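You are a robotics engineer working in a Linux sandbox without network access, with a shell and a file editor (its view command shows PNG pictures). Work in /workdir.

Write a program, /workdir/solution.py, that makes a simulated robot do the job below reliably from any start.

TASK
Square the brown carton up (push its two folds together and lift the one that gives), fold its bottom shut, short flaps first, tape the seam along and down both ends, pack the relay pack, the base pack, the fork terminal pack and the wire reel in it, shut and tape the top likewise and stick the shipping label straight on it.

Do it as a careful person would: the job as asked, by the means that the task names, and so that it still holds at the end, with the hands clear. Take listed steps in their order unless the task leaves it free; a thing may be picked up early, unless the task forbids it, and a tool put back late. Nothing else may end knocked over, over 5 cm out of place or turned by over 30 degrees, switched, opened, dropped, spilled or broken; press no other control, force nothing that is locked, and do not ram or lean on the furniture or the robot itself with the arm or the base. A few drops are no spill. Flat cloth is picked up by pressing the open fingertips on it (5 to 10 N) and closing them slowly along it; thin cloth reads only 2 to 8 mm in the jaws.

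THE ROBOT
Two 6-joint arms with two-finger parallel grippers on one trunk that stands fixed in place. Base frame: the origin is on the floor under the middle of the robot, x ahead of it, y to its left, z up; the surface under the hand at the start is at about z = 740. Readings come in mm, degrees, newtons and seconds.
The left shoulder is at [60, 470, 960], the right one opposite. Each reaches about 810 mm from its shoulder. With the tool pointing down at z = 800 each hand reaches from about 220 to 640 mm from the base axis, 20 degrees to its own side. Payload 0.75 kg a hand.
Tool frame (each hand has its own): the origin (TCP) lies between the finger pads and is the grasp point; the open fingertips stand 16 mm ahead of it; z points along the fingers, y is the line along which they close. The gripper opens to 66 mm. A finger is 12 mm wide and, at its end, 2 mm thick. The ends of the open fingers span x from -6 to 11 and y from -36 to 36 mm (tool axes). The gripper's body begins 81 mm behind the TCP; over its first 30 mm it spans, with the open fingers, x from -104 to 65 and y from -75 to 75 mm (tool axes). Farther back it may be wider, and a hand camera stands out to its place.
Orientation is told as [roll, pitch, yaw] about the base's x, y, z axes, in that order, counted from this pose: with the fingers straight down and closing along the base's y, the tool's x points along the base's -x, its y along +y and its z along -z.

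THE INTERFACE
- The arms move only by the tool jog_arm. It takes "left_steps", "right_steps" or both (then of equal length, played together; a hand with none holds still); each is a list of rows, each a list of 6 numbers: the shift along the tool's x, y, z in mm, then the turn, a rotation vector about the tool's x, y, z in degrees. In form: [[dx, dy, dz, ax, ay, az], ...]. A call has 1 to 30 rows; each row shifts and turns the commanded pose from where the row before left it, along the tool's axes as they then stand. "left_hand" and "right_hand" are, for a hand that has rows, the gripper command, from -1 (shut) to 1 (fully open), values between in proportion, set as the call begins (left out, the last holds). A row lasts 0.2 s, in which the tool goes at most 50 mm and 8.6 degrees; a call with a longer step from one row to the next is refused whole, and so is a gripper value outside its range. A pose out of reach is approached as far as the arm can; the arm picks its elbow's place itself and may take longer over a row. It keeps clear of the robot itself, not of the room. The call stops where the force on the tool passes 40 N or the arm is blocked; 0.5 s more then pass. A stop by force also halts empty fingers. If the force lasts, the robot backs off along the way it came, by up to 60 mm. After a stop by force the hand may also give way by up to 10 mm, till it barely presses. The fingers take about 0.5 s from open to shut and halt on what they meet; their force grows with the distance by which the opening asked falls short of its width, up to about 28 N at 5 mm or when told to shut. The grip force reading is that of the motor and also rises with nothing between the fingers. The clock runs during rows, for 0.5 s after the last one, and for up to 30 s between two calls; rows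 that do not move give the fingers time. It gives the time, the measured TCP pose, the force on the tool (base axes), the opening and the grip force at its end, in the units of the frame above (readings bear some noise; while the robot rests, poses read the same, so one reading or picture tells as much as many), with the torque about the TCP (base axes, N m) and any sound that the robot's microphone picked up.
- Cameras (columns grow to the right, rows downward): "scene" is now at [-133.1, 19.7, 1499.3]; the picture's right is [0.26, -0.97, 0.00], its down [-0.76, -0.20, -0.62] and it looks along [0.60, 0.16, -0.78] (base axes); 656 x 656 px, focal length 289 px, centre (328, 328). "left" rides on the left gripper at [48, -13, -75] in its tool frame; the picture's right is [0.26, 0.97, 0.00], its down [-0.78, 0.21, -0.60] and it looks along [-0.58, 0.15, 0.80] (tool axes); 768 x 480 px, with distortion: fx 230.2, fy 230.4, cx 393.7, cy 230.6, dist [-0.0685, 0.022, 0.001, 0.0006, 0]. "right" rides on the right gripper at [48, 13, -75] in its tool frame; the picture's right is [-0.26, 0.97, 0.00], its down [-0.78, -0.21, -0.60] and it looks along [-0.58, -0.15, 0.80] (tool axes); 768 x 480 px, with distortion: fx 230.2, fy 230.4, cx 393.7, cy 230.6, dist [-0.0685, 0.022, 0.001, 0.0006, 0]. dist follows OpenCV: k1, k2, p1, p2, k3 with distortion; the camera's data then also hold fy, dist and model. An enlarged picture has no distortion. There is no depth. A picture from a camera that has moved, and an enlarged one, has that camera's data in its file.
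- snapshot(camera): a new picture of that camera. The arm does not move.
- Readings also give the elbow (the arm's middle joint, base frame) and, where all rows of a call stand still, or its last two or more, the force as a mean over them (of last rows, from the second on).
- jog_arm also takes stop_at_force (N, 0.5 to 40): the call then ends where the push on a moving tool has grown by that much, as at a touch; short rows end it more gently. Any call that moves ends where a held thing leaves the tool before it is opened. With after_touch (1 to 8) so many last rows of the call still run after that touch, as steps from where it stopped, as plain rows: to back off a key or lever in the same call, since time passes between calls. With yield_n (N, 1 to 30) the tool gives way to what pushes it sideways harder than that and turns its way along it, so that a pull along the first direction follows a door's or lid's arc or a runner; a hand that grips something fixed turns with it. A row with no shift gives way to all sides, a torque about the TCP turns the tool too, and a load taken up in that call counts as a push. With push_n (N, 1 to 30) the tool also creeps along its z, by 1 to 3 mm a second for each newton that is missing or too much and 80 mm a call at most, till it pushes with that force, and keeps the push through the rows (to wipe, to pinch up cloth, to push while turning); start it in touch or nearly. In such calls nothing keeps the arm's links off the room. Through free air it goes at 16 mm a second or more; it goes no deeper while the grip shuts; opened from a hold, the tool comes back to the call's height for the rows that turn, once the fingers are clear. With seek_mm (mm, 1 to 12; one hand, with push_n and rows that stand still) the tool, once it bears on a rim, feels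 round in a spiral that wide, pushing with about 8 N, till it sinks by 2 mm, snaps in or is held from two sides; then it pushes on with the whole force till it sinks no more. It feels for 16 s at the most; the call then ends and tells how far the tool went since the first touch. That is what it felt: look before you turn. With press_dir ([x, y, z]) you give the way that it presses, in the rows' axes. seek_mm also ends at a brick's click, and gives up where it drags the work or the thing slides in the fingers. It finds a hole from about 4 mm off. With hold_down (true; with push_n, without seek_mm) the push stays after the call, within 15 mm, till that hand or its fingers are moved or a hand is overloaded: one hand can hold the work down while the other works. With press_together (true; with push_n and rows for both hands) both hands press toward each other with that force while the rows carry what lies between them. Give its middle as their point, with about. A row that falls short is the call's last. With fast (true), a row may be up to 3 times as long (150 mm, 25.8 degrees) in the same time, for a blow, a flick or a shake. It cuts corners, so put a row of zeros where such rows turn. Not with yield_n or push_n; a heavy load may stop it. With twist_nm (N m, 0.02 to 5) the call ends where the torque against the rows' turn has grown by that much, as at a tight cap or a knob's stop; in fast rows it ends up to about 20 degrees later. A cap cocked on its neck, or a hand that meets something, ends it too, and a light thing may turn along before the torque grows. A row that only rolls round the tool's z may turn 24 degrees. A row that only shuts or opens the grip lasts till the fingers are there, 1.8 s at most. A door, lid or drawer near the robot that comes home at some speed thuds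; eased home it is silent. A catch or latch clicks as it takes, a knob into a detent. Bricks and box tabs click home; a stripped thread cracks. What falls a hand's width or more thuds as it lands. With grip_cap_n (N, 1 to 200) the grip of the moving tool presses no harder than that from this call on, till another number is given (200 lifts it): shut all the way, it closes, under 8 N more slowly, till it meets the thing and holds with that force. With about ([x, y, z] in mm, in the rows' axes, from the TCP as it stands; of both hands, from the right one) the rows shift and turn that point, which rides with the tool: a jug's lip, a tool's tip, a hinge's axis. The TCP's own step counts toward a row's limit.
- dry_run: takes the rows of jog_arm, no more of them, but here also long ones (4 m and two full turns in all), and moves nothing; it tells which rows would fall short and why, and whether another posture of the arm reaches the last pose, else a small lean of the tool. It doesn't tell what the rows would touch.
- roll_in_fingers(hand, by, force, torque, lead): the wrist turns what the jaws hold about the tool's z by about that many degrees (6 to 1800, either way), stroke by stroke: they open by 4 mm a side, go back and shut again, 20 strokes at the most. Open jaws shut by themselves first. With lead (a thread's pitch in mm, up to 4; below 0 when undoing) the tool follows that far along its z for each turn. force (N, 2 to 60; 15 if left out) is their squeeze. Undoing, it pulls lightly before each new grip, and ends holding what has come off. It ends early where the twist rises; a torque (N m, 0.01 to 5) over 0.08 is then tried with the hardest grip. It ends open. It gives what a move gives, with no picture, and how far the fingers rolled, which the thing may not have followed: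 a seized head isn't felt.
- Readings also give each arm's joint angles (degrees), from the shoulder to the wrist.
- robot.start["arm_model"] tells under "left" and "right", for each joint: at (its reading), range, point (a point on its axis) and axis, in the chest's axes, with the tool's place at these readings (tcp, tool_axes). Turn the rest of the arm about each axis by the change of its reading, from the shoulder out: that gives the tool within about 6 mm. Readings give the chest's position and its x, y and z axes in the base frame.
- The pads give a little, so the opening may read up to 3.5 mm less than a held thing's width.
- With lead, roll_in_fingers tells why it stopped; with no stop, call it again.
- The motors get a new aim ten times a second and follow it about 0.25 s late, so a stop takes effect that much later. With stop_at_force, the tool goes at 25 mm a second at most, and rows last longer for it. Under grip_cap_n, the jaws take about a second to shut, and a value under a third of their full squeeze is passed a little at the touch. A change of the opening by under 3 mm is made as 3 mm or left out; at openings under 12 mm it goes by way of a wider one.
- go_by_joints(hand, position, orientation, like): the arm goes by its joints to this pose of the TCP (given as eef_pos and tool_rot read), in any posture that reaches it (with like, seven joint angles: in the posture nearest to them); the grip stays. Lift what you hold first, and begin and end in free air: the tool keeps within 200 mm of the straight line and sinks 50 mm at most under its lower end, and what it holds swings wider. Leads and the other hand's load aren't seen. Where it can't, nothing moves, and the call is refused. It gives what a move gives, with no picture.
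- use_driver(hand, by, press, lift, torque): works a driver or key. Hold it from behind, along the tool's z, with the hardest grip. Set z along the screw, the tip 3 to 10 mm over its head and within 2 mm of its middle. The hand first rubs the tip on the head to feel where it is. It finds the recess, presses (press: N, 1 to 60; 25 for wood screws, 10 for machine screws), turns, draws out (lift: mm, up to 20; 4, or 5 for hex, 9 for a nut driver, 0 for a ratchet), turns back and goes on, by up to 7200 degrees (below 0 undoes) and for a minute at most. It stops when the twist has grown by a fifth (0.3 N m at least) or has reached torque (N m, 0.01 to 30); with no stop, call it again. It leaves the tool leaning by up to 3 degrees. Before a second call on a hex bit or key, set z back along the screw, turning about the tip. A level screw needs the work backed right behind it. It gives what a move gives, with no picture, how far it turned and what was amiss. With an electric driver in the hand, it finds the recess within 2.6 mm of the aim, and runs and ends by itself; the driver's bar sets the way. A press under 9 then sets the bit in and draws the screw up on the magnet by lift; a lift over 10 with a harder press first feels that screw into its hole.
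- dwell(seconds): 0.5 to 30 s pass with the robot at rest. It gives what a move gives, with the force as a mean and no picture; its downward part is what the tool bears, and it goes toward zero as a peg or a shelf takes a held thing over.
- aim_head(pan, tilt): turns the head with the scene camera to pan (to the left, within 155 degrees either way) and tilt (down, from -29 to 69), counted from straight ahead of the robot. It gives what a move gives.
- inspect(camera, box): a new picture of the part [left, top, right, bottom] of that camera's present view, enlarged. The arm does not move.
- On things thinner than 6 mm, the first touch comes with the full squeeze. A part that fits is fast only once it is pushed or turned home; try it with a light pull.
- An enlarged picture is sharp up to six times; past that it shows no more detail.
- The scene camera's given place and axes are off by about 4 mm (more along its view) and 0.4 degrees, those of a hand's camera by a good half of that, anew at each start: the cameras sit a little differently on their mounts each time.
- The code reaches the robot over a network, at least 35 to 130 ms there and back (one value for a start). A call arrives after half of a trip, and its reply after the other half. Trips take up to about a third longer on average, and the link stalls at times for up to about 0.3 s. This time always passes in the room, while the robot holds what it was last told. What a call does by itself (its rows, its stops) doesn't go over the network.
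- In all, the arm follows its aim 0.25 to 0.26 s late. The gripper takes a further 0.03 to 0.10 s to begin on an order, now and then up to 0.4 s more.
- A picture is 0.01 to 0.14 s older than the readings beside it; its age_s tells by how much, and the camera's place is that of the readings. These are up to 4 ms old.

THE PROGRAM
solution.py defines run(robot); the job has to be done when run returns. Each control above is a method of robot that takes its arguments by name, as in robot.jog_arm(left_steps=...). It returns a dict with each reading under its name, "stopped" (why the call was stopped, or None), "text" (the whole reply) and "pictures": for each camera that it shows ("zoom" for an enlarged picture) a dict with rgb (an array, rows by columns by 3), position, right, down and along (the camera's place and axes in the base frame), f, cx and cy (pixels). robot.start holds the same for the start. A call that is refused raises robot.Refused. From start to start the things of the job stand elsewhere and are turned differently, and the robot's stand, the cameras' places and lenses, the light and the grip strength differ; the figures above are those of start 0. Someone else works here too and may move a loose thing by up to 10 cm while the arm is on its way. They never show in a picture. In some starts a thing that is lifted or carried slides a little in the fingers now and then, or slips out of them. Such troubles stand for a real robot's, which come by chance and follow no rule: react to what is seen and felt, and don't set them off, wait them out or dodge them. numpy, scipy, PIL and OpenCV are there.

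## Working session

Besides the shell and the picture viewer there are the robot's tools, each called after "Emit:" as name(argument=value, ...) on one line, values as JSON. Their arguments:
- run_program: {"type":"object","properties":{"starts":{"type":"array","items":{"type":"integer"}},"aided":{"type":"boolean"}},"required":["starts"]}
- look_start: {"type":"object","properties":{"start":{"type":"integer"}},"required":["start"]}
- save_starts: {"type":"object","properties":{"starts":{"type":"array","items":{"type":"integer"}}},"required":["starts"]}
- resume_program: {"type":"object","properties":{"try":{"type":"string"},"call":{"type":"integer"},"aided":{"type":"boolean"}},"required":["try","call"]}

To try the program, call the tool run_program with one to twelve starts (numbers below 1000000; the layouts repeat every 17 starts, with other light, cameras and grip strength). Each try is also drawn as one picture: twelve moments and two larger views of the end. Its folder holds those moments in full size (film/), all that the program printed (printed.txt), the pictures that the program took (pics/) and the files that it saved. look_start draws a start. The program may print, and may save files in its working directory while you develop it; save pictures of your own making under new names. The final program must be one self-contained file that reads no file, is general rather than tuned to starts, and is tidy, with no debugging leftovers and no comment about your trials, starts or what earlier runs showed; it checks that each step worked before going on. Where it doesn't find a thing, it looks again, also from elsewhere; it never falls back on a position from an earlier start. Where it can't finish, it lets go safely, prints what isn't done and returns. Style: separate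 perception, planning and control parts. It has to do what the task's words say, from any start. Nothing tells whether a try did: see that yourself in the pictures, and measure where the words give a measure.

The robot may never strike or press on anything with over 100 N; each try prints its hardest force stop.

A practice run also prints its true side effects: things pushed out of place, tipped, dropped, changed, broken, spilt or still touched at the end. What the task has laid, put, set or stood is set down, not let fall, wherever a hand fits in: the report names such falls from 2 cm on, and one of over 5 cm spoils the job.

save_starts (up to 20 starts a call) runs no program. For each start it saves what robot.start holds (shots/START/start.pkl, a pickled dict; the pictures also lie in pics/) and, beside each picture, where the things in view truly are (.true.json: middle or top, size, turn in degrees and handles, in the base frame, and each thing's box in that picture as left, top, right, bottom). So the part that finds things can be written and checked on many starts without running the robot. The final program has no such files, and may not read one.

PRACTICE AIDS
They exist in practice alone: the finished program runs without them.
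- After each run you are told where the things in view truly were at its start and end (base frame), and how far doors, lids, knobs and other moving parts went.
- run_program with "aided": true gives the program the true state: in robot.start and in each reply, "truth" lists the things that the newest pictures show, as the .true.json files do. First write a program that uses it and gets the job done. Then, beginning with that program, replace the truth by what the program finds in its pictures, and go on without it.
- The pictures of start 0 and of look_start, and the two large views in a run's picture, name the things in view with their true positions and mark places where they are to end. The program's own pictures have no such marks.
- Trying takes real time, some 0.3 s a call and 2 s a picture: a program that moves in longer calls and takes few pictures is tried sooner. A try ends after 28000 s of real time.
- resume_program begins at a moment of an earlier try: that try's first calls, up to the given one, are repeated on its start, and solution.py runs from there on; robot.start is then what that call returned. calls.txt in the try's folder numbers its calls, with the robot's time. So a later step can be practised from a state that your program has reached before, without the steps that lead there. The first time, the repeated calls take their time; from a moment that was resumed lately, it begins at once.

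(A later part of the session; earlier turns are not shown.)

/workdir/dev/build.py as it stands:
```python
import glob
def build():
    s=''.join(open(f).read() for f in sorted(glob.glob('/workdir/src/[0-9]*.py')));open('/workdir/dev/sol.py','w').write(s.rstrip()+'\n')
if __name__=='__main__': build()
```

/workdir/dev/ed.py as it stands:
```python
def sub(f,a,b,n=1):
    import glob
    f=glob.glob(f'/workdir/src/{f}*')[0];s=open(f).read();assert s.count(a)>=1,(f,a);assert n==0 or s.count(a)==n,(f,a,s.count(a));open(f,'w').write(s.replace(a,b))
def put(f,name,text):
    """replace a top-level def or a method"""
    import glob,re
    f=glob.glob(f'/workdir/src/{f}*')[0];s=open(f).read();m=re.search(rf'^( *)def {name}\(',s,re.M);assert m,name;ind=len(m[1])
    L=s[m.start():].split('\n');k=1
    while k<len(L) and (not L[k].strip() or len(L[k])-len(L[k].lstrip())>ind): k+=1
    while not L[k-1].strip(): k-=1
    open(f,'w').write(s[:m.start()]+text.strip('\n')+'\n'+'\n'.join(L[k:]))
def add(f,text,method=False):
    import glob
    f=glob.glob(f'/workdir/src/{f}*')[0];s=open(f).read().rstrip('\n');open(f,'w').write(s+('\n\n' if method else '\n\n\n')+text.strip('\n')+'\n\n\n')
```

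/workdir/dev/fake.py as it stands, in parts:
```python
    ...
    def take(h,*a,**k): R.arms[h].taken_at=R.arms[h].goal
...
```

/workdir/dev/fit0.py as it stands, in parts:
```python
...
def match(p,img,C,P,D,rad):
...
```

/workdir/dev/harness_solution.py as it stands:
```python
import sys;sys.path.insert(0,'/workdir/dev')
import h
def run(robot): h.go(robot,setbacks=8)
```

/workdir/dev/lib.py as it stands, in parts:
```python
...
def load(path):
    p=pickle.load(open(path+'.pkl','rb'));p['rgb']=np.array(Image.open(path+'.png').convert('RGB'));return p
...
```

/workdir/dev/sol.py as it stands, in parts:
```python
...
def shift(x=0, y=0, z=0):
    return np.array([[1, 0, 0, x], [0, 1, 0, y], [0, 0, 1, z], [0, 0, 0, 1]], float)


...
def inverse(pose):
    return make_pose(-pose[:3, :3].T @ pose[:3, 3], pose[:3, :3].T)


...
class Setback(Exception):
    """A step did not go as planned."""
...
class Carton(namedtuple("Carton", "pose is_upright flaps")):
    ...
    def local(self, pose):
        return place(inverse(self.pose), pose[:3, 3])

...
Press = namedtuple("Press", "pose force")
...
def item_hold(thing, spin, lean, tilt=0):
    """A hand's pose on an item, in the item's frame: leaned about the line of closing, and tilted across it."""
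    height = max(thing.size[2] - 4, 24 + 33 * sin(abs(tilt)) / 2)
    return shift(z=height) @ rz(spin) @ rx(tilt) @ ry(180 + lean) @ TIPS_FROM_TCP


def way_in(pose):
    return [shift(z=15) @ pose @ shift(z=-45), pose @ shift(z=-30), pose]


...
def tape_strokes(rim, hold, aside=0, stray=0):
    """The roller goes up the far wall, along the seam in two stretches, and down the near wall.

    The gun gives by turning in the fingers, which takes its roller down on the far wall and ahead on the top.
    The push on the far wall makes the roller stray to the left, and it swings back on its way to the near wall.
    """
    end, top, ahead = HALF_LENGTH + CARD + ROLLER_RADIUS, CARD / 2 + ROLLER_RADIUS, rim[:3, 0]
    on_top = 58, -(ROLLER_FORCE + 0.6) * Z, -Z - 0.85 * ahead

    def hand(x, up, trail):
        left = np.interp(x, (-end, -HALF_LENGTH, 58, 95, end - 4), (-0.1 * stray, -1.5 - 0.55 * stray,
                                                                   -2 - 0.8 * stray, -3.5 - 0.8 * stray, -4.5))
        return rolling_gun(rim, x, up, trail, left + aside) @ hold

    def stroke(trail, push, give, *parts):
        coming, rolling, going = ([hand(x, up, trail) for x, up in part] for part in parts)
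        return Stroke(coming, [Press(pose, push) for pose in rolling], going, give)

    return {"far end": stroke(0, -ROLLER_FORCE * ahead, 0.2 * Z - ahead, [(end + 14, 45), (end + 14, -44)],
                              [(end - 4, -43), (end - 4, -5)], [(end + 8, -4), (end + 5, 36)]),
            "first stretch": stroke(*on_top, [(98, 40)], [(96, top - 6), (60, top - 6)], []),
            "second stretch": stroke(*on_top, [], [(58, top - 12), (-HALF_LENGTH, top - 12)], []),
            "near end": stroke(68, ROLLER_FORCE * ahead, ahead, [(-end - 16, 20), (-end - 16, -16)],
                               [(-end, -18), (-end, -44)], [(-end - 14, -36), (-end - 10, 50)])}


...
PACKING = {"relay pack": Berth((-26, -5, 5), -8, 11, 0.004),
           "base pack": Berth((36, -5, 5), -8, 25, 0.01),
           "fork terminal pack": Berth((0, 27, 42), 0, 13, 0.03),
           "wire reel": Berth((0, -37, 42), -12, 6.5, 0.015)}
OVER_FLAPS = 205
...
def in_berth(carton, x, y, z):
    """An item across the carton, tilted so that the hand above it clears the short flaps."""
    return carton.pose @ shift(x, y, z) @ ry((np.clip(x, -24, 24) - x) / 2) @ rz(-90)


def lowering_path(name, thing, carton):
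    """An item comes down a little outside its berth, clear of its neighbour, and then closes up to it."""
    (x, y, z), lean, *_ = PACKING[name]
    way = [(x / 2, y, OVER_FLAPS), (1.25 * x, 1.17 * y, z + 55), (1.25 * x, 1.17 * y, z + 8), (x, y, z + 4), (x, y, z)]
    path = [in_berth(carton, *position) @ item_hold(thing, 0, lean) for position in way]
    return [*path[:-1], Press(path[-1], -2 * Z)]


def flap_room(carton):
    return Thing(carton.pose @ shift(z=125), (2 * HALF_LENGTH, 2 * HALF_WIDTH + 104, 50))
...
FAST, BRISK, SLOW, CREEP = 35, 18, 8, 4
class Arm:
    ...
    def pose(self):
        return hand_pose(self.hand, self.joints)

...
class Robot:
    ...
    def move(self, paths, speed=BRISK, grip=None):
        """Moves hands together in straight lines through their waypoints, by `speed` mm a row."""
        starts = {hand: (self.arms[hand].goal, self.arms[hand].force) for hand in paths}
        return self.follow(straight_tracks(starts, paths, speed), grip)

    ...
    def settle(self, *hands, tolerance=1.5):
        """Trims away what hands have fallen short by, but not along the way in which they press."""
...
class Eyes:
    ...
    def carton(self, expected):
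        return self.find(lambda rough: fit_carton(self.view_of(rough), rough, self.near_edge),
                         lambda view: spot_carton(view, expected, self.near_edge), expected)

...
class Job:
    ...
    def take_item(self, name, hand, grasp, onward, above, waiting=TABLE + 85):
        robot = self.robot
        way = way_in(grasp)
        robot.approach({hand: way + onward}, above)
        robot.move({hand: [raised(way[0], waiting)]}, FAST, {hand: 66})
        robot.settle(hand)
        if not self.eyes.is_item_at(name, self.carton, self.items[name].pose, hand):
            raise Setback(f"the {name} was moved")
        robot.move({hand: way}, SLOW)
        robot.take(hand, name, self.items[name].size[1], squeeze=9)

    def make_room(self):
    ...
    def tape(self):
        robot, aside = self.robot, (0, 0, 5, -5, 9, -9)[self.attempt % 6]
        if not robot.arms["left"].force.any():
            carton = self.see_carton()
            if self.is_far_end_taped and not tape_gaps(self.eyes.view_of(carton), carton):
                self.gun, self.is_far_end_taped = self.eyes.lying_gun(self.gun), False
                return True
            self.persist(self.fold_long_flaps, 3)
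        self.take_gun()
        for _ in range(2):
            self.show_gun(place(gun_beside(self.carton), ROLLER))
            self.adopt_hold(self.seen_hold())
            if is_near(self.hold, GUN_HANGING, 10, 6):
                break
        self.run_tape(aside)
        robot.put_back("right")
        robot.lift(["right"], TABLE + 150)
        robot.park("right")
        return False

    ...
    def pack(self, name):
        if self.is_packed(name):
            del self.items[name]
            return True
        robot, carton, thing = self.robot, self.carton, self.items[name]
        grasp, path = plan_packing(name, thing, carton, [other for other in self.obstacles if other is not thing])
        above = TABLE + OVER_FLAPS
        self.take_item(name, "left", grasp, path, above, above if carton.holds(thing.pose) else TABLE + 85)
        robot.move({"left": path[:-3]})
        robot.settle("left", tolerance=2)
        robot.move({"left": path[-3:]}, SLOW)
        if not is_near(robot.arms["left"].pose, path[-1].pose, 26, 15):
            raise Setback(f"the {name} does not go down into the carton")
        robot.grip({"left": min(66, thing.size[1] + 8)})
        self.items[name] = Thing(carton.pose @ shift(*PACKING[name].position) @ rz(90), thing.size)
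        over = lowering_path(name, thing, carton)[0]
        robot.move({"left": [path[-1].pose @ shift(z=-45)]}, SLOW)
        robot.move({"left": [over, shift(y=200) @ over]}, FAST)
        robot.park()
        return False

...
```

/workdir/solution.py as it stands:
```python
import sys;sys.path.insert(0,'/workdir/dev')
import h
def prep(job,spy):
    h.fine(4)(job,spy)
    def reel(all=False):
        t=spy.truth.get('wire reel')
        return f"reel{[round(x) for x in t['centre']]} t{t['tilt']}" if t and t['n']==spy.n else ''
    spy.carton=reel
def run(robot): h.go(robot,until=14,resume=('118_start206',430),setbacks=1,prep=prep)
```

```bash
cd /workdir; cat > dev/rl.py <<'E'
"""packing summary: true local places of items after packing, and how the carton moved while the reel went in"""
import pickle,glob,sys,re
sys.path.insert(0,'/workdir/dev')
from sol import *
np.set_printoptions(precision=0,suppress=True)
for d in sorted(sum((glob.glob(f'/workdir/runs/{p}_*') for p in sys.argv[1:]),[])):
    ck={}
    for l in open(d+'/log.txt'):
        m=re.match(r'== checkpoint (\d+) (\d+)',l)
        if m: ck.setdefault(int(m[2]),[]).append(int(m[1]))
    if 15 not in ck or 14 not in ck: continue
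    L=lambda n:pickle.load(open(f'{d}/ck_{n}.pkl','rb'))
    a,b=L(ck[14][0]),L(ck[15][0]);loc=lambda c,n:c[0].carton.local(shift(*c[2][n]['centre']))
    print(d[-12:],'moved',(inverse(a[0].carton.pose)@b[0].carton.pose)[:2,3],'fork',loc(a,'fork terminal pack'),'->',loc(b,'fork terminal pack'),'t',b[2]['fork terminal pack']['tilt'],'reel',loc(b,'wire reel'),'t',b[2]['wire reel']['tilt'],'relay',loc(b,'relay pack')[:2],'base',loc(b,'base pack')[:2],'tries',[len(set(ck[k]))-1 for k in (11,12,13,14)])
E
python3 dev/rl.py 118 119 120
```

```text
118_start205 moved [-0. -1.] fork [ 5. 24. 58.] -> [ 5. 26. 58.] t 3 reel [  2. -36.  61.] t 3 relay [-27.  -7.] base [44. -6.] tries [1, 1, 1, 1]
118_start206 moved [ -2. -16.] fork [-5. 28. 58.] -> [-5. 28. 57.] t 7 reel [  9. -30.  66.] t 90 relay [-31.  -9.] base [37. -8.] tries [1, 1, 1, 1]
118_start213 moved [0. 0.] fork [ 2. 23. 58.] -> [ 1. 23. 57.] t 4 reel [  1. -38.  61.] t 5 relay [-27.  -8.] base [44. -8.] tries [1, 1, 1, 1]
118_start214 moved [  3. -14.] fork [ 7. 30. 58.] -> [ 6. 31. 56.] t 6 reel [ 19. -28.  66.] t 91 relay [-21.  -6.] base [ 47. -10.] tries [1, 1, 1, 1]
118_start215 moved [0. 0.] fork [ 1. 28. 57.] -> [ 1. 27. 57.] t 3 reel [ -0. -44.  61.] t 3 relay [-31.  -4.] base [41. -8.] tries [1, 1, 1, 1]
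118_start216 moved [-0. -0.] fork [ 7. 36. 57.] -> [ 8. 36. 57.] t 3 reel [  3. -34.  61.] t 4 relay [-25.   0.] base [49. -6.] tries [1, 1, 2, 1]
118_start217 moved [0. 0.] fork [ 6. 32. 57.] -> [ 6. 32. 57.] t 3 reel [  2. -34.  61.] t 4 relay [-25.  -2.] base [48. -1.] tries [1, 1, 1, 1]
118_start218 moved [-0. -2.] fork [ 3. 20. 58.] -> [ 3. 20. 58.] t 3 reel [ -3. -41.  61.] t 4 relay [-28. -10.] base [ 46. -12.] tries [1, 1, 1, 1]
118_start219 moved [0. 0.] fork [-1. 27. 57.] -> [-2. 27. 57.] t 3 reel [ -5. -38.  61.] t 4 relay [-32.  -5.] base [42. -6.] tries [1, 1, 1, 1]
118_start220 moved [ -4. -17.] fork [-0. 19. 58.] -> [-1. 20. 56.] t 7 reel [ 14. -32.  66.] t 90 relay [-28. -14.] base [ 40. -17.] tries [1, 1, 1, 1]
118_start227 moved [ -1. -15.] fork [ 4. 30. 57.] -> [ 4. 31. 57.] t 3 reel [  5. -34.  67.] t 84 relay [-29.  -3.] base [44. -6.] tries [1, 1, 1, 1]
119_start205 moved [ 0. -0.] fork [ 4. 27. 57.] -> [ 4. 27. 57.] t 3 reel [  1. -37.  61.] t 3 relay [-28.  -9.] base [46. -4.] tries [1, 1, 1, 1]
119_start220 moved [ -3. -19.] fork [ 1. 17. 58.] -> [ 1. 16. 57.] t 4 reel [ 10. -37.  67.] t 90 relay [-27. -13.] base [ 45. -16.] tries [1, 1, 1, 1]
119_start228 moved [-0.  0.] fork [ 3. 29. 57.] -> [ 3. 28. 57.] t 3 reel [ -1. -40.  61.] t 4 relay [-28.  -3.] base [42. -7.] tries [1, 1, 1, 1]
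119_start229 moved [-0.  0.] fork [ 0. 31. 57.] -> [ 0. 31. 57.] t 3 reel [ -5. -37.  61.] t 4 relay [-30.  -5.] base [40. -9.] tries [1, 2, 1, 1]
119_start230 moved [-0.  0.] fork [ 2. 26. 57.] -> [ 2. 26. 57.] t 4 reel [ -0. -36.  61.] t 4 relay [-27.  -6.] base [43. -6.] tries [1, 1, 1, 1]
119_start231 moved [ 1. -3.] fork [ 6. 29. 57.] -> [ 5. 29. 57.] t 5 reel [  3. -40.  60.] t 5 relay [-21.  -8.] base [47. -8.] tries [1, 1, 1, 1]
119_start232 moved [-0.  0.] fork [ 2. 26. 57.] -> [ 3. 26. 57.] t 3 reel [  0. -41.  61.] t 3 relay [-31.  -9.] base [42. -9.] tries [1, 1, 1, 1]
119_start233 moved [ 0. -3.] fork [ 8. 29. 58.] -> [ 8. 28. 57.] t 3 reel [  4. -38.  61.] t 4 relay [-21.   6.] base [52. -8.] tries [1, 1, 1, 1]
119_start234 moved [-0. -0.] fork [ 3. 30. 58.] -> [ 3. 30. 58.] t 3 reel [ -1. -34.  61.] t 4 relay [-26.   1.] base [46. -5.] tries [1, 1, 1, 1]
119_start235 moved [0. 0.] fork [ 3. 26. 58.] -> [ 3. 26. 58.] t 3 reel [  1. -36.  61.] t 4 relay [-27.  -6.] base [46. -9.] tries [1, 1, 1, 1]
119_start236 moved [-0. -0.] fork [-1. 27. 57.] -> [-1. 27. 57.] t 3 reel [ -4. -42.  61.] t 4 relay [-29.  -9.] base [42. -8.] tries [1, 3, 1, 1]
119_start237 moved [ -1. -14.] fork [-0. 24. 58.] -> [-1. 24. 57.] t 4 reel [ 10. -53.  64.] t 79 relay [-31. -10.] base [ 43. -12.] tries [1, 1, 1, 1]
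120_start229 moved [ 0. -0.] fork [ 1. 30. 58.] -> [ 1. 30. 57.] t 3 reel [ -5. -41.  61.] t 4 relay [-31.  -3.] base [40. -9.] tries [2, 1, 1, 1]
120_start240 moved [-0. -3.] fork [-7. 32. 58.] -> [-8. 31. 57.] t 5 reel [ -9. -35.  61.] t 5 relay [-38.  -3.] base [35. -5.] tries [2, 1, 1, 1]
120_start241 moved [ 0. -0.] fork [ 5. 27. 58.] -> [ 5. 26. 58.] t 3 reel [ -1. -43.  61.] t 4 relay [-27.  -6.] base [ 46. -10.] tries [1, 2, 2, 1]
120_start242 moved [ 0. -0.] fork [ 3. 24. 58.] -> [ 3. 24. 57.] t 3 reel [ -2. -40.  61.] t 4 relay [-29.  -8.] base [44. -9.] tries [4, 1, 1, 1]
120_start243 moved [-0.  0.] fork [-1. 29. 58.] -> [-1. 29. 58.] t 3 reel [ -4. -41.  61.] t 4 relay [-31.  -6.] base [ 41. -10.] tries [1, 1, 1, 1]
120_start244 moved [ 0. -0.] fork [ 2. 29. 58.] -> [ 2. 29. 58.] t 3 reel [ -2. -42.  61.] t 4 relay [-31.  -5.] base [43. -8.] tries [1, 1, 1, 1]
120_start245 moved [-0.  0.] fork [ 1. 28. 58.] -> [ 1. 28. 58.] t 3 reel [ -3. -39.  61.] t 4 relay [-30.  -5.] base [44. -7.] tries [1, 1, 1, 1]
120_start246 moved [ 0. -0.] fork [ 0. 24. 58.] -> [ 0. 24. 57.] t 4 reel [ -4. -41.  61.] t 4 relay [-28.  -9.] base [ 40. -10.] tries [1, 1, 2, 1]
120_start247 moved [-1. -2.] fork [ 2. 26. 58.] -> [ 2. 26. 57.] t 5 reel [  2. -43.  61.] t 5 relay [-27.  -6.] base [45. -7.] tries [1, 1, 1, 1]
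120_start248 moved [ 0. -0.] fork [ 4. 30. 58.] -> [ 4. 30. 58.] t 3 reel [  3. -35.  61.] t 4 relay [-24. -10.] base [45. -5.] tries [1, 1, 1, 1]
120_start249 moved [-0. -0.] fork [ 1. 27. 58.] -> [ 1. 27. 58.] t 3 reel [ -0. -39.  61.] t 4 relay [-29.  -8.] base [45. -5.] tries [1, 1, 1, 1]
120_start250 moved [ 0. -1.] fork [ 6. 30. 58.] -> [ 6. 30. 58.] t 3 reel [  5. -36.  61.] t 4 relay [-20.   2.] base [47. -4.] tries [1, 2, 1, 1]
```

```bash
cd /workdir; python3 - <<'E'
import sys;sys.path.insert(0,'dev')
from ed import *
sub('46',"""[(end + 14, 45), (end + 14, -44)],
                              [(end - 4, -43), (end - 4, -5)]""","""[(end + 14, 45), (end + 14, -49)],
                              [(end - 4, -48), (end - 4, -5)]""")
put('47','lowering_path','''
def lowering_path(name, thing, carton):
    """An item passes well inside the rim, comes down clear of its neighbour, and then closes up to it."""
    (x, y, z), lean, *_ = PACKING[name]
    way = [(x / 2, 0.85 * y, OVER_FLAPS), (1.25 * x, 0.85 * y, z + 55), (1.25 * x, 1.14 * y, z + 42),
           (1.25 * x, 1.14 * y, z + 8), (x, y, z + 4), (x, y, z)]
    path = [in_berth(carton, *position) @ item_hold(thing, 0, lean) for position in way]
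    return [*path[:-1], Press(path[-1], -2 * Z)]
''')
sub('60','''        robot.move({"left": path[:-3]})
        robot.settle("left", tolerance=2)
        robot.move({"left": path[-3:]}, SLOW)
''','''        robot.move({"left": path[:-4]})
        robot.settle("left", tolerance=2)
        robot.move({"left": path[-4:]}, SLOW)
''')
sub('60','''        robot.move({hand: way}, SLOW)
        robot.take(hand, name, self.items[name].size[1], squeeze=9)
''','''        self.straddle(hand, grasp)
        robot.take(hand, name, self.items[name].size[1], squeeze=9)

    def straddle(self, hand, grasp):
        """Where a finger lands on top of an item, the hand tries again a little to either side."""
        for aside in (0, 6, -6):
            way = way_in(grasp @ shift(y=aside))
            self.robot.move({hand: way}, SLOW)
            if self.robot.arms[hand].pose[2, 3] < grasp[2, 3] + 11:
                return
            self.robot.move({hand: way[:1]}, SLOW)
        raise Setback("the fingers do not go down around an item")
''')
sub('60','(0, 0, 5, -5, 9, -9)','(0, 3, 6, -4, 9, -8)')
E
python3 dev/build.py; python3 dev/lint.py; grep -h "take_item" runs/120_*/log.txt runs/119_*/log.txt | awk '{print $4}' | sort | uniq -c; (cd dev; timeout 500 python3 fake.py 2>&1 | tail -20)
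```

```text
2441 lines
    108 take_item:2009
    131 take_item:2010
    112 take_item:2011
    221 take_item:2013
    242 take_item:2014
    122 take_item:2015
    111 take_item:2017
    111 take_item:2018
0 18.roll:2340r clr=8
1 18.roll:2340r clr=8
2 18.roll:2340r clr=8
3 18.roll:2340r clr=8
4 18.roll:2340r clr=8
5 18.roll:2340r clr=8
6 18.roll:2340r clr=8
7 18.roll:2340r clr=8
8 18.roll:2340r clr=8
9 18.roll:2340r clr=8
10 18.roll:2340r clr=8
11 18.roll:2340r clr=8
12 18.roll:2340r clr=8
13 18.roll:2340r clr=8
14 18.roll:2340r clr=8
15 18.roll:2340r clr=8
16 18.roll:2340r clr=8
```

```bash
cd /workdir; python3 - <<'E'
# heights at which the hand came to rest before closing on an item
import glob,re,collections
for f in sorted(glob.glob('runs/119_*/log.txt')+glob.glob('runs/120_*/log.txt')):
    L=[l for l in open(f) if 'take_item' in l];o=[]
    for l in L:
        m=re.search(r'take_item:\d+ +[lr]\[([^]]*)\] o(\d+)',l)
        if m and int(m[2])<60: o.append(f"{m[2]}:{m[1].split()[2]}")
    print(f[5:17],*o)
E
```

```text
119_start205 52:16 51:13 50:15 45:11 49:18 49:19 51:13 45:9 52:16
119_start220 51:14 53:16 49:18 50:17 45:9 50:18 51:14 45:10 52:14
119_start228 51:14 52:17 49:18 45:12 49:18 51:14 45:12 52:16
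119_start229 52:16 51:12 52:21 45:12 45:10 49:19 51:14 51:14 47:10 52:17
119_start230 51:14 49:20 0:12 45:7 52:22 52:16 49:19 51:15 45:9 53:17
119_start231 51:14 45:10 49:19 49:17 51:13 45:10 52:16
119_start232 51:15 49:18 45:10 52:19 49:18 51:13 45:11 52:17
119_start233 52:15 51:13 45:13 45:10 49:15 49:19 51:11 45:10 52:17
119_start234 49:18 45:11 52:14 51:12 49:17 51:15 45:10 52:16
119_start235 51:14 52:16 48:14 48:7 49:22 49:19 51:14 45:11 52:16
119_start236 52:16 51:14 49:19 46:9 49:18 51:14 51:13 51:15 46:10 52:16
119_start237 51:14 51:11 50:18 51:15 45:10 50:17 51:14 45:10 52:16
120_start229 52:17 51:14 52:17 45:10 45:11 49:19 49:18 51:14 47:10 52:16
120_start240 45:10 52:17 51:15 49:20 50:18 51:14 45:10 52:17
120_start241 52:16 51:14 50:17 46:9 50:17 51:13 51:14 46:10 52:17
120_start242 0:35 52:15 51:15 45:11 45:11 55:23 49:23 49:19 0:37 0:37 0:37 49:18 51:13 45:10 52:16
120_start243 45:10 54:19 51:15 50:19 50:17 51:14 45:10 52:16
120_start244 51:16 45:11 49:19 52:18 49:18 51:13 45:11 52:17
120_start245 51:15 52:15 50:18 45:11 50:18 51:13 45:11 52:15
120_start246 52:15 51:14 52:16 45:9 45:11 49:20 51:14 48:11 48:12 52:17
120_start247 51:14 49:20 45:9 53:24 52:16 49:19 51:14 45:9 52:16
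120_start248 51:13 45:10 49:16 50:18 51:14 45:10 52:17
120_start249 51:14 49:20 45:10 52:19 49:18 51:13 45:10 52:16
120_start250 52:16 51:13 46:11 45:14 46:9 49:19 49:19 51:14 51:15 45:10 52:16
```

```bash
cd /workdir; cp dev/harness_solution.py solution.py; rm -rf runs/0* runs/10[0-9]_*
```

```text
(no output)
```

Emit:
run_program(starts=[263,264,265,266,267,268,269,270,271,272,273,274], aided=true)

```text
start 263: the program ran to its end; ended at 1446 s after 606 calls; force stops 0; side effects: none; picture: runs/123_start263/film.png
truly, at the start (base frame, mm): brown carton middle [481.0, -288.0, 742.0], turned -61.0 degrees; relay pack middle [367.0, -64.0, 759.0], turned -46.0 degrees; brown carton inside top [442.0, -309.0, 818.0], turned -61.0 degrees; base pack middle [334.0, 59.0, 757.0], turned 152.0 degrees; fork terminal pack middle [491.0, -82.0, 755.0], turned -110.0 degrees; wire reel middle [426.0, 81.0, 758.0], turned -173.0 degrees; shipping label middle [606.0, -61.0, 815.0], turned -92.0 degrees; brown carton left bottom flap middle [390.0, -298.0, 748.0], turned to 0.0 degrees (shut 90.0, open 0.0); brown carton front bottom flap middle [403.0, -331.0, 742.0], turned to 0.0 degrees (shut 90.0, open 0.0); brown carton back bottom flap middle [475.0, -462.0, 751.0], turned to 0.0 degrees (shut 90.0, open 0.0); brown carton left wall middle [464.0, -257.0, 748.0], turned to 2.0 degrees (shut 90.0, open 0.0); brown carton back wall middle [553.0, -419.0, 751.0], turned to 178.0 degrees (shut 90.0, open 0.0); brown carton left top flap middle [539.0, -216.0, 748.0], turned to 0.0 degrees (shut 90.0, open 0.0); brown carton front top flap middle [559.0, -245.0, 742.0], turned to 0.0 degrees (shut 90.0, open 0.0); brown carton back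 top flap middle [631.0, -376.0, 751.0], turned to -0.0 degrees (shut 90.0, open 0.0); red tape gun middle [510.0, -655.0, 769.0], turned 13.0 degrees
truly, at the end (base frame, mm): brown carton middle [341.0, -163.0, 792.0], turned 156.0 degrees; brown carton inside top [372.0, -93.0, 748.0], turned 156.0 degrees; fork terminal pack middle [383.0, -65.0, 796.0], turned -23.0 degrees; wire reel middle [354.0, -125.0, 800.0], turned 76.0 degrees; shipping label middle [383.0, -63.0, 845.0], turned -114.0 degrees; red tape gun middle [508.0, -658.0, 769.0], turned 13.0 degrees
truly, parts that move: brown carton left bottom flap turns from 90 (shut) to 0 (open) degrees: 0 at the start, 0 to 154.2 on the way, 89.7 at the end; brown carton front bottom flap turns from 90 (shut) to 0 (open) degrees: 0 at the start, -1.4 to 90.5 on the way, 90 at the end; brown carton back bottom flap turns from 90 (shut) to 0 (open) degrees: 0 at the start, -1.4 to 90.4 on the way, 90 at the end; brown carton left wall turns from 90 (shut) to 0 (open) degrees: 2 at the start, 2 to 135 on the way, 89.1 at the end; brown carton back wall turns from 90 (shut) to 0 (open) degrees: 178 at the start, 45 to 178 on the way, 90.9 at the end; brown carton left top flap turns from 90 (shut) to 0 (open) degrees: 0 at the start, -0.6 to 138.8 on the way, 90 at the end; brown carton front top flap turns from 90 (shut) to 0 (open) degrees: 0 at the start, -71.4 to 90.4 on the way, 90.3 at the end; brown carton back top flap turns from 90 (shut) to 0 (open) degrees: -0 at the start, -72.5 to 90.4 on the way, 90.3 at the end
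DONE
0:0, 1:80,91,103,115,128,142, 2:148,156,168, 3:169,207, 4:208,221, 5:222,242, 6:243,257, 7:258, 8:275,337, 9:340, 10:356,376, 11:377,395, 12:397,413, 13:415,438, 14:440,460, 15:462,478, 16:479,492, 17:493, 18:511,574, 19:577, 20:595, end 606 1637s

start 264: the program ran to its end; ended at 1517 s after 637 calls; force stops 0; side effects: none; picture: runs/123_start264/film.png
truly, at the start (base frame, mm): brown carton middle [319.0, -131.0, 742.0], turned -85.0 degrees; relay pack middle [319.0, 125.0, 759.0], turned 112.0 degrees; brown carton inside top [275.0, -135.0, 818.0], turned -85.0 degrees; base pack middle [349.0, 268.0, 757.0], turned -25.0 degrees; fork terminal pack middle [437.0, 69.0, 755.0], turned -109.0 degrees; wire reel middle [583.0, -3.0, 758.0], turned -156.0 degrees; shipping label middle [556.0, 141.0, 815.0], turned -88.0 degrees; brown carton front top flap middle [407.0, -122.0, 742.0], turned to 0.0 degrees (shut 90.0, open 0.0); brown carton left top flap middle [400.0, -88.0, 748.0], turned to 0.0 degrees (shut 90.0, open 0.0); brown carton left wall middle [316.0, -96.0, 748.0], turned to 2.0 degrees (shut 90.0, open 0.0); brown carton back top flap middle [422.0, -271.0, 751.0], turned to 0.0 degrees (shut 90.0, open 0.0); brown carton back wall middle [333.0, -280.0, 751.0], turned to 178.0 degrees (shut 90.0, open 0.0); brown carton left bottom flap middle [231.0, -104.0, 748.0], turned to 0.0 degrees (shut 90.0, open 0.0); brown carton front bottom flap middle [231.0, -139.0, 742.0], turned to 0.0 degrees (shut 90.0, open 0.0); brown carton back bottom flap middle [245.0, -288.0, 751.0], turned to 0.0 degrees (shut 90.0, open 0.0); label feeder middle [582.0, 142.0, 777.0], turned -88.0 degrees
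truly, at the end (base frame, mm): brown carton middle [307.0, -133.0, 792.0], turned 160.0 degrees; base pack middle [369.0, -85.0, 765.0], turned 161.0 degrees; fork terminal pack middle [341.0, -39.0, 797.0], turned 160.0 degrees; wire reel middle [315.0, -99.0, 800.0], turned 124.0 degrees; shipping label middle [344.0, -36.0, 845.0], turned -111.0 degrees; red tape gun middle [431.0, -564.0, 769.0], turned 26.0 degrees
truly, parts that move: brown carton front top flap turns from 90 (shut) to 0 (open) degrees: 0 at the start, -73.2 to 90.5 on the way, 90.4 at the end; brown carton left top flap turns from 90 (shut) to 0 (open) degrees: 0 at the start, -0.4 to 138.9 on the way, 90.9 at the end; brown carton left wall turns from 90 (shut) to 0 (open) degrees: 2 at the start, 2 to 135 on the way, 89.6 at the end; brown carton back top flap turns from 90 (shut) to 0 (open) degrees: 0 at the start, -73.2 to 90.5 on the way, 90.4 at the end; brown carton back wall turns from 90 (shut) to 0 (open) degrees: 178 at the start, 45 to 178 on the way, 90.4 at the end; brown carton left bottom flap turns from 90 (shut) to 0 (open) degrees: 0 at the start, 0 to 153.4 on the way, 89.7 at the end; brown carton front bottom flap turns from 90 (shut) to 0 (open) degrees: 0 at the start, -4.7 to 90.8 on the way, 90 at the end; brown carton back bottom flap turns from 90 (shut) to 0 (open) degrees: 0 at the start, -1.2 to 90.7 on the way, 90 at the end
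DONE
0:0, 1:82,93,104,115,133,146, 2:152,161, 3:162,196, 4:197,210, 5:211,231, 6:232,246, 7:247, 8:265,322,390, 9:393, 10:406,426, 11:427,443, 12:445,461, 13:463,478, 14:480,495, 15:497,513, 16:514,527, 17:528, 18:543,605, 19:608, 20:626, end 637 1721s

start 265: the program ran to its end; ended at 1317 s after 553 calls; force stops 0; side effects: none; picture: runs/123_start265/film.png
truly, at the start (base frame, mm): relay pack middle [403.0, 147.0, 759.0], turned -83.0 degrees; brown carton inside top [430.0, -11.0, 818.0], turned -96.0 degrees; base pack middle [348.0, 294.0, 757.0], turned -166.0 degrees; fork terminal pack middle [436.0, 254.0, 755.0], turned -13.0 degrees; wire reel middle [490.0, 353.0, 758.0], turned 61.0 degrees; shipping label middle [575.0, 216.0, 815.0], turned -96.0 degrees; brown carton back bottom flap middle [371.0, -156.0, 751.0], turned to 0.0 degrees (shut 90.0, open 0.0); brown carton front bottom flap middle [386.0, -6.0, 742.0], turned to 0.0 degrees (shut 90.0, open 0.0); brown carton left bottom flap middle [394.0, 28.0, 748.0], turned to 0.0 degrees (shut 90.0, open 0.0); brown carton back wall middle [459.0, -165.0, 751.0], turned to 178.0 degrees (shut 90.0, open 0.0); brown carton left wall middle [479.0, 19.0, 748.0], turned to 2.0 degrees (shut 90.0, open 0.0); brown carton back top flap middle [547.0, -174.0, 751.0], turned to 0.0 degrees (shut 90.0, open 0.0); brown carton front top flap middle [563.0, -25.0, 742.0], turned to 0.0 degrees (shut 90.0, open 0.0); brown carton left top flap middle [563.0, 10.0, 748.0], turned to 0.0 degrees (shut 90.0, open 0.0); label feeder middle [601.0, 214.0, 777.0], turned -96.0 degrees; red tape gun middle [472.0, -420.0, 769.0], turned 3.0 degrees
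truly, at the end (base frame, mm): brown carton middle [352.0, -129.0, 792.0], turned 161.0 degrees; relay pack middle [348.0, -57.0, 765.0], turned 161.0 degrees; base pack middle [412.0, -76.0, 765.0], turned 160.0 degrees; fork terminal pack middle [383.0, -35.0, 796.0], turned 161.0 degrees; wire reel middle [358.0, -94.0, 800.0], turned -45.0 degrees; shipping label middle [385.0, -30.0, 845.0], turned -109.0 degrees; red tape gun middle [464.0, -421.0, 769.0], turned 3.0 degrees
truly, parts that move: brown carton back bottom flap turns from 90 (shut) to 0 (open) degrees: 0 at the start, -1.3 to 90.5 on the way, 90 at the end; brown carton front bottom flap turns from 90 (shut) to 0 (open) degrees: 0 at the start, -1.1 to 90.5 on the way, 90 at the end; brown carton left bottom flap turns from 90 (shut) to 0 (open) degrees: 0 at the start, 0 to 155.8 on the way, 89.7 at the end; brown carton back wall turns from 90 (shut) to 0 (open) degrees: 178 at the start, 45 to 178 on the way, 90.9 at the end; brown carton left wall turns from 90 (shut) to 0 (open) degrees: 2 at the start, 2 to 135 on the way, 89.1 at the end; brown carton back top flap turns from 90 (shut) to 0 (open) degrees: 0 at the start, -72.2 to 90.5 on the way, 90.5 at the end; brown carton front top flap turns from 90 (shut) to 0 (open) degrees: 0 at the start, -73 to 90.6 on the way, 90.4 at the end; brown carton left top flap turns from 90 (shut) to 0 (open) degrees: 0 at the start, -0.7 to 138.8 on the way, 91.7 at the end
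DONE
0:0, 1:85,97,109,124, 2:130,140, 3:141,179, 4:180,192, 5:193,213, 6:214,228, 7:229, 8:245,302, 9:305, 10:320,340, 11:341,356, 12:358,375, 13:377,396, 14:398,414, 15:416,432, 16:433,446, 17:447, 18:464,521, 19:524, 20:541, end 552 1500s

start 266: the program ran to its end; ended at 2691 s after 1210 calls; force stops 0; side effects: none; picture: runs/123_start266/film.png
truly, at the start (base frame, mm): brown carton middle [383.0, -163.0, 742.0], turned -88.0 degrees; relay pack middle [385.0, 180.0, 759.0], turned -170.0 degrees; brown carton inside top [338.0, -165.0, 818.0], turned -88.0 degrees; base pack middle [305.0, 193.0, 757.0], turned -1.0 degrees; fork terminal pack middle [342.0, 51.0, 755.0], turned -112.0 degrees; wire reel middle [492.0, 17.0, 758.0], turned 99.0 degrees; shipping label middle [509.0, 136.0, 815.0], turned -75.0 degrees; brown carton left wall middle [382.0, -128.0, 748.0], turned to 2.0 degrees (shut 90.0, open 0.0); brown carton left bottom flap middle [297.0, -131.0, 748.0], turned to 0.0 degrees (shut 90.0, open 0.0); brown carton front bottom flap middle [294.0, -166.0, 742.0], turned to 0.0 degrees (shut 90.0, open 0.0); brown carton left top flap middle [467.0, -126.0, 748.0], turned to 0.0 degrees (shut 90.0, open 0.0); brown carton front top flap middle [472.0, -161.0, 742.0], turned to 0.0 degrees (shut 90.0, open 0.0); brown carton back wall middle [387.0, -313.0, 751.0], turned to 178.0 degrees (shut 90.0, open 0.0); brown carton back bottom flap middle [298.0, -316.0, 751.0], turned to 0.0 degrees (shut 90.0, open 0.0); brown carton back top flap middle [476.0, -311.0, 751.0], turned to 0.0 degrees (shut 90.0, open 0.0); label feeder middle [534.0, 143.0, 777.0], turned -75.0 degrees
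truly, at the end (base frame, mm): brown carton middle [302.0, -131.0, 792.0], turned 161.0 degrees; relay pack middle [302.0, -50.0, 765.0], turned 162.0 degrees; base pack middle [370.0, -74.0, 764.0], turned 164.0 degrees; wire reel middle [323.0, -99.0, 800.0], turned 24.0 degrees; shipping label middle [335.0, -27.0, 845.0], turned -109.0 degrees; red tape gun middle [513.0, -607.0, 769.0], turned 13.0 degrees
truly, parts that move: brown carton left wall turns from 90 (shut) to 0 (open) degrees: 2 at the start, 2 to 135 on the way, 89.4 at the end; brown carton left bottom flap turns from 90 (shut) to 0 (open) degrees: 0 at the start, 0 to 155.3 on the way, 89.7 at the end; brown carton front bottom flap turns from 90 (shut) to 0 (open) degrees: 0 at the start, -0.9 to 90.7 on the way, 90 at the end; brown carton left top flap turns from 90 (shut) to 0 (open) degrees: 0 at the start, -0.3 to 139 on the way, 90 at the end; brown carton front top flap turns from 90 (shut) to 0 (open) degrees: 0 at the start, -72.6 to 90.6 on the way, 90.3 at the end; brown carton back wall turns from 90 (shut) to 0 (open) degrees: 178 at the start, 45 to 178 on the way, 90.6 at the end; brown carton back bottom flap turns from 90 (shut) to 0 (open) degrees: 0 at the start, -1.5 to 90.5 on the way, 90 at the end; brown carton back top flap turns from 90 (shut) to 0 (open) degrees: 0 at the start, -73.6 to 90.5 on the way, 90.3 at the end
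setback 101 the relay pack is not between the fingers make_room:2043 take_item:2019 take:1790
setback 127 something slipped from the fingers make_room:2044 move:1721 follow:1690
setback 368 something slipped from the fingers tape:2237 take_gun:2264 move:1721
setback 1083 no tape was laid on the seam tape:2243 run_tape:2302
DONE
0:0, 1:82,94,105,118,131,143,154, 2:160,170, 3:171,207, 4:208,222, 5:223,244, 6:245,259, 7:260, 8:276,344,376,447,519, 9:522, 10:534,554, 11:555,572, 12:574,589, 13:591,609, 14:619,637, 15:639,655, 16:656,670, 17:671, 18:686,747,818,888,957,1033,1099,1172, 19:1175, 20:1198, end 1209 3416s

start 267: the program ran to its end; ended at 1408 s after 590 calls; force stops 0; side effects: none; picture: runs/123_start267/film.png
truly, at the start (base frame, mm): brown carton middle [362.0, -249.0, 742.0], turned -81.0 degrees; relay pack middle [332.0, -56.0, 759.0], turned -85.0 degrees; brown carton inside top [318.0, -256.0, 818.0], turned -81.0 degrees; base pack middle [356.0, 39.0, 757.0], turned -93.0 degrees; fork terminal pack middle [455.0, -35.0, 755.0], turned -87.0 degrees; wire reel middle [327.0, 144.0, 758.0], turned 130.0 degrees; shipping label middle [527.0, 74.0, 815.0], turned -89.0 degrees; brown carton back wall middle [384.0, -398.0, 751.0], turned to 178.0 degrees (shut 90.0, open 0.0); brown carton back top flap middle [472.0, -384.0, 751.0], turned to 0.0 degrees (shut 90.0, open 0.0); brown carton back bottom flap middle [296.0, -411.0, 751.0], turned to 0.0 degrees (shut 90.0, open 0.0); brown carton left wall middle [356.0, -215.0, 748.0], turned to 2.0 degrees (shut 90.0, open 0.0); brown carton left bottom flap middle [272.0, -227.0, 748.0], turned to 0.0 degrees (shut 90.0, open 0.0); label feeder middle [553.0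, 74.0, 777.0], turned -89.0 degrees; brown carton left top flap middle [440.0, -202.0, 748.0], turned to 0.0 degrees (shut 90.0, open 0.0); red tape gun middle [452.0, -628.0, 769.0], turned -8.0 degrees; brown carton front bottom flap middle [274.0, -263.0, 742.0], turned to 0.0 degrees (shut 90.0, open 0.0)
truly, at the end (base frame, mm): brown carton middle [308.0, -130.0, 792.0], turned 160.0 degrees; relay pack middle [309.0, -49.0, 765.0], turned -19.0 degrees; base pack middle [374.0, -77.0, 764.0], turned 160.0 degrees; fork terminal pack middle [347.0, -34.0, 797.0], turned 160.0 degrees; wire reel middle [322.0, -94.0, 800.0], turned 24.0 degrees; shipping label middle [346.0, -29.0, 845.0], turned -108.0 degrees; red tape gun middle [446.0, -630.0, 769.0], turned -8.0 degrees
truly, parts that move: brown carton back wall turns from 90 (shut) to 0 (open) degrees: 178 at the start, 45 to 178 on the way, 90.4 at the end; brown carton back top flap turns from 90 (shut) to 0 (open) degrees: 0 at the start, -73.3 to 90.5 on the way, 90.5 at the end; brown carton back bottom flap turns from 90 (shut) to 0 (open) degrees: 0 at the start, -1.4 to 90.8 on the way, 90 at the end; brown carton left wall turns from 90 (shut) to 0 (open) degrees: 2 at the start, 2 to 135 on the way, 89.6 at the end; brown carton left bottom flap turns from 90 (shut) to 0 (open) degrees: 0 at the start, 0 to 153.9 on the way, 89.7 at the end; brown carton left top flap turns from 90 (shut) to 0 (open) degrees: 0 at the start, -0.1 to 138.8 on the way, 91.9 at the end; brown carton front bottom flap turns from 90 (shut) to 0 (open) degrees: 0 at the start, -1.4 to 90.9 on the way, 90 at the end; brown carton front top flap turns from 90 (shut) to 0 (open) degrees: 0 at the start, -73 to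 90.6 on the way, 90.4 at the end
DONE
0:0, 1:80,91,104,117,131,148, 2:154,161,172, 3:173,208, 4:209,221, 5:222,242, 6:243,257, 7:258, 8:275,337, 9:340, 10:353,373, 11:374,392, 12:394,410, 13:412,429, 14:431,448, 15:450,466, 16:467,480, 17:481, 18:498,558, 19:561, 20:579, end 590 1588s

start 268: the program ran to its end; ended at 1567 s after 662 calls; force stops 0; side effects: none; picture: runs/123_start268/film.png
truly, at the start (base frame, mm): brown carton middle [450.0, -175.0, 742.0], turned -90.0 degrees; relay pack middle [451.0, 211.0, 759.0], turned 49.0 degrees; brown carton inside top [405.0, -175.0, 818.0], turned -90.0 degrees; base pack middle [374.0, 5.0, 757.0], turned 25.0 degrees; fork terminal pack middle [553.0, 175.0, 755.0], turned 1.0 degrees; wire reel middle [481.0, 38.0, 758.0], turned 31.0 degrees; shipping label middle [580.0, 60.0, 815.0], turned -90.0 degrees; label feeder middle [606.0, 60.0, 777.0], turned -90.0 degrees; brown carton left bottom flap middle [365.0, -140.0, 748.0], turned to 0.0 degrees (shut 90.0, open 0.0); brown carton front bottom flap middle [361.0, -175.0, 742.0], turned to 0.0 degrees (shut 90.0, open 0.0); brown carton left wall middle [450.0, -140.0, 748.0], turned to 2.0 degrees (shut 90.0, open 0.0); brown carton back bottom flap middle [361.0, -325.0, 751.0], turned to 0.0 degrees (shut 90.0, open 0.0); brown carton back wall middle [450.0, -325.0, 751.0], turned to 178.0 degrees (shut 90.0, open 0.0); brown carton left top flap middle [535.0, -140.0, 748.0], turned to 0.0 degrees (shut 90.0, open 0.0); brown carton front top flap middle [539.0, -175.0, 742.0], turned to 0.0 degrees (shut 90.0, open 0.0); brown carton back top flap middle [539.0, -325.0, 751.0], turned to 0.0 degrees (shut 90.0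, open 0.0)
truly, at the end (base frame, mm): brown carton middle [351.0, -126.0, 792.0], turned 161.0 degrees; relay pack middle [348.0, -49.0, 765.0], turned -18.0 degrees; base pack middle [417.0, -73.0, 764.0], turned -19.0 degrees; fork terminal pack middle [390.0, -28.0, 797.0], turned -16.0 degrees; wire reel middle [366.0, -89.0, 800.0], turned -76.0 degrees; shipping label middle [385.0, -23.0, 845.0], turned -108.0 degrees; red tape gun middle [478.0, -571.0, 769.0], turned 11.0 degrees
truly, parts that move: brown carton left bottom flap turns from 90 (shut) to 0 (open) degrees: 0 at the start, 0 to 151.9 on the way, 89.7 at the end; brown carton front bottom flap turns from 90 (shut) to 0 (open) degrees: 0 at the start, -1 to 90.4 on the way, 90 at the end; brown carton left wall turns from 90 (shut) to 0 (open) degrees: 2 at the start, 2 to 135 on the way, 89.1 at the end; brown carton back bottom flap turns from 90 (shut) to 0 (open) degrees: 0 at the start, -2.2 to 90.4 on the way, 90 at the end; brown carton back wall turns from 90 (shut) to 0 (open) degrees: 178 at the start, 45 to 178 on the way, 90.9 at the end; brown carton left top flap turns from 90 (shut) to 0 (open) degrees: 0 at the start, -1.2 to 138.9 on the way, 91.2 at the end; brown carton front top flap turns from 90 (shut) to 0 (open) degrees: 0 at the start, -70.8 to 90.6 on the way, 90.4 at the end; brown carton back top flap turns from 90 (shut) to 0 (open) degrees: 0 at the start, -72.4 to 90.4 on the way, 90.4 at the end
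setback 437 something slipped from the fingers pack:2380 move:1721 follow:1690
DONE
0:0, 1:82,94,109,121,134, 2:140,149,160, 3:161,196, 4:197,211, 5:212,232, 6:233,246, 7:247, 8:264,324,391, 9:394, 10:408,428, 11:429,441,458, 12:460,479, 13:481,500, 14:502,519, 15:521,537, 16:538,551, 17:552, 18:567,629, 19:632, 20:651, end 662 1751s

start 269: the program ran to its end; ended at 1400 s after 607 calls; force stops 0; side effects: none; picture: runs/123_start269/film.png
truly, at the start (base frame, mm): relay pack middle [309.0, -97.0, 759.0], turned 89.0 degrees; brown carton inside top [322.0, -311.0, 818.0], turned -64.0 degrees; base pack middle [318.0, 149.0, 757.0], turned 12.0 degrees; fork terminal pack middle [416.0, -7.0, 755.0], turned 121.0 degrees; wire reel middle [526.0, 81.0, 758.0], turned -66.0 degrees; shipping label middle [573.0, -49.0, 815.0], turned -95.0 degrees; brown carton left wall middle [347.0, -260.0, 748.0], turned to 2.0 degrees (shut 90.0, open 0.0); brown carton left bottom flap middle [270.0, -297.0, 748.0], turned to 0.0 degrees (shut 90.0, open 0.0); brown carton front bottom flap middle [282.0, -331.0, 742.0], turned to 0.0 degrees (shut 90.0, open 0.0); brown carton left top flap middle [423.0, -223.0, 748.0], turned to 0.0 degrees (shut 90.0, open 0.0); brown carton front top flap middle [442.0, -252.0, 742.0], turned to 0.0 degrees (shut 90.0, open 0.0); brown carton back wall middle [428.0, -426.0, 751.0], turned to 178.0 degrees (shut 90.0, open 0.0); brown carton back bottom flap middle [348.0, -465.0, 751.0], turned to 0.0 degrees (shut 90.0, open 0.0); brown carton back top flap middle [508.0, -387.0, 751.0], turned to 0.0 degrees (shut 90.0, open 0.0); label feeder middle [599.0, -51.0, 777.0], turned -95.0 degrees
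truly, at the end (base frame, mm): brown carton middle [297.0, -146.0, 792.0], turned 156.0 degrees; base pack middle [359.0, -103.0, 765.0], turned -24.0 degrees; fork terminal pack middle [340.0, -54.0, 796.0], turned -24.0 degrees; wire reel middle [310.0, -111.0, 800.0], turned -177.0 degrees; shipping label middle [342.0, -49.0, 845.0], turned -115.0 degrees; red tape gun middle [459.0, -709.0, 769.0], turned 30.0 degrees
truly, parts that move: brown carton left wall turns from 90 (shut) to 0 (open) degrees: 2 at the start, 2 to 135 on the way, 89.8 at the end; brown carton left bottom flap turns from 90 (shut) to 0 (open) degrees: 0 at the start, 0 to 155.6 on the way, 89.7 at the end; brown carton front bottom flap turns from 90 (shut) to 0 (open) degrees: 0 at the start, 0 to 91 on the way, 90 at the end; brown carton left top flap turns from 90 (shut) to 0 (open) degrees: 0 at the start, 0 to 138.7 on the way, 92.3 at the end; brown carton front top flap turns from 90 (shut) to 0 (open) degrees: 0 at the start, -72.7 to 90.6 on the way, 90.5 at the end; brown carton back wall turns from 90 (shut) to 0 (open) degrees: 178 at the start, 45 to 178 on the way, 90.2 at the end; brown carton back bottom flap turns from 90 (shut) to 0 (open) degrees: 0 at the start, 0 to 90.9 on the way, 90 at the end; brown carton back top flap turns from 90 (shut) to 0 (open) degrees: 0 at the start, -71.1 to 90.6 on the way, 90.5 at the end
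setback 382 something slipped from the fingers pack:2380 move:1721 follow:1690
DONE
0:0, 1:80,92,105,120,134, 2:140,147,154,165, 3:166,204, 4:205,217, 5:218,239, 6:240,254, 7:255, 8:270,336, 9:339, 10:352,372, 11:373,386,404, 12:406,423, 13:425,442, 14:444,464, 15:466,482, 16:483,496, 17:497, 18:513,576, 19:579, 20:596, end 607 1617s

start 270: the program ran to its end; ended at 1311 s after 557 calls; force stops 0; side effects: none; picture: runs/123_start270/film.png
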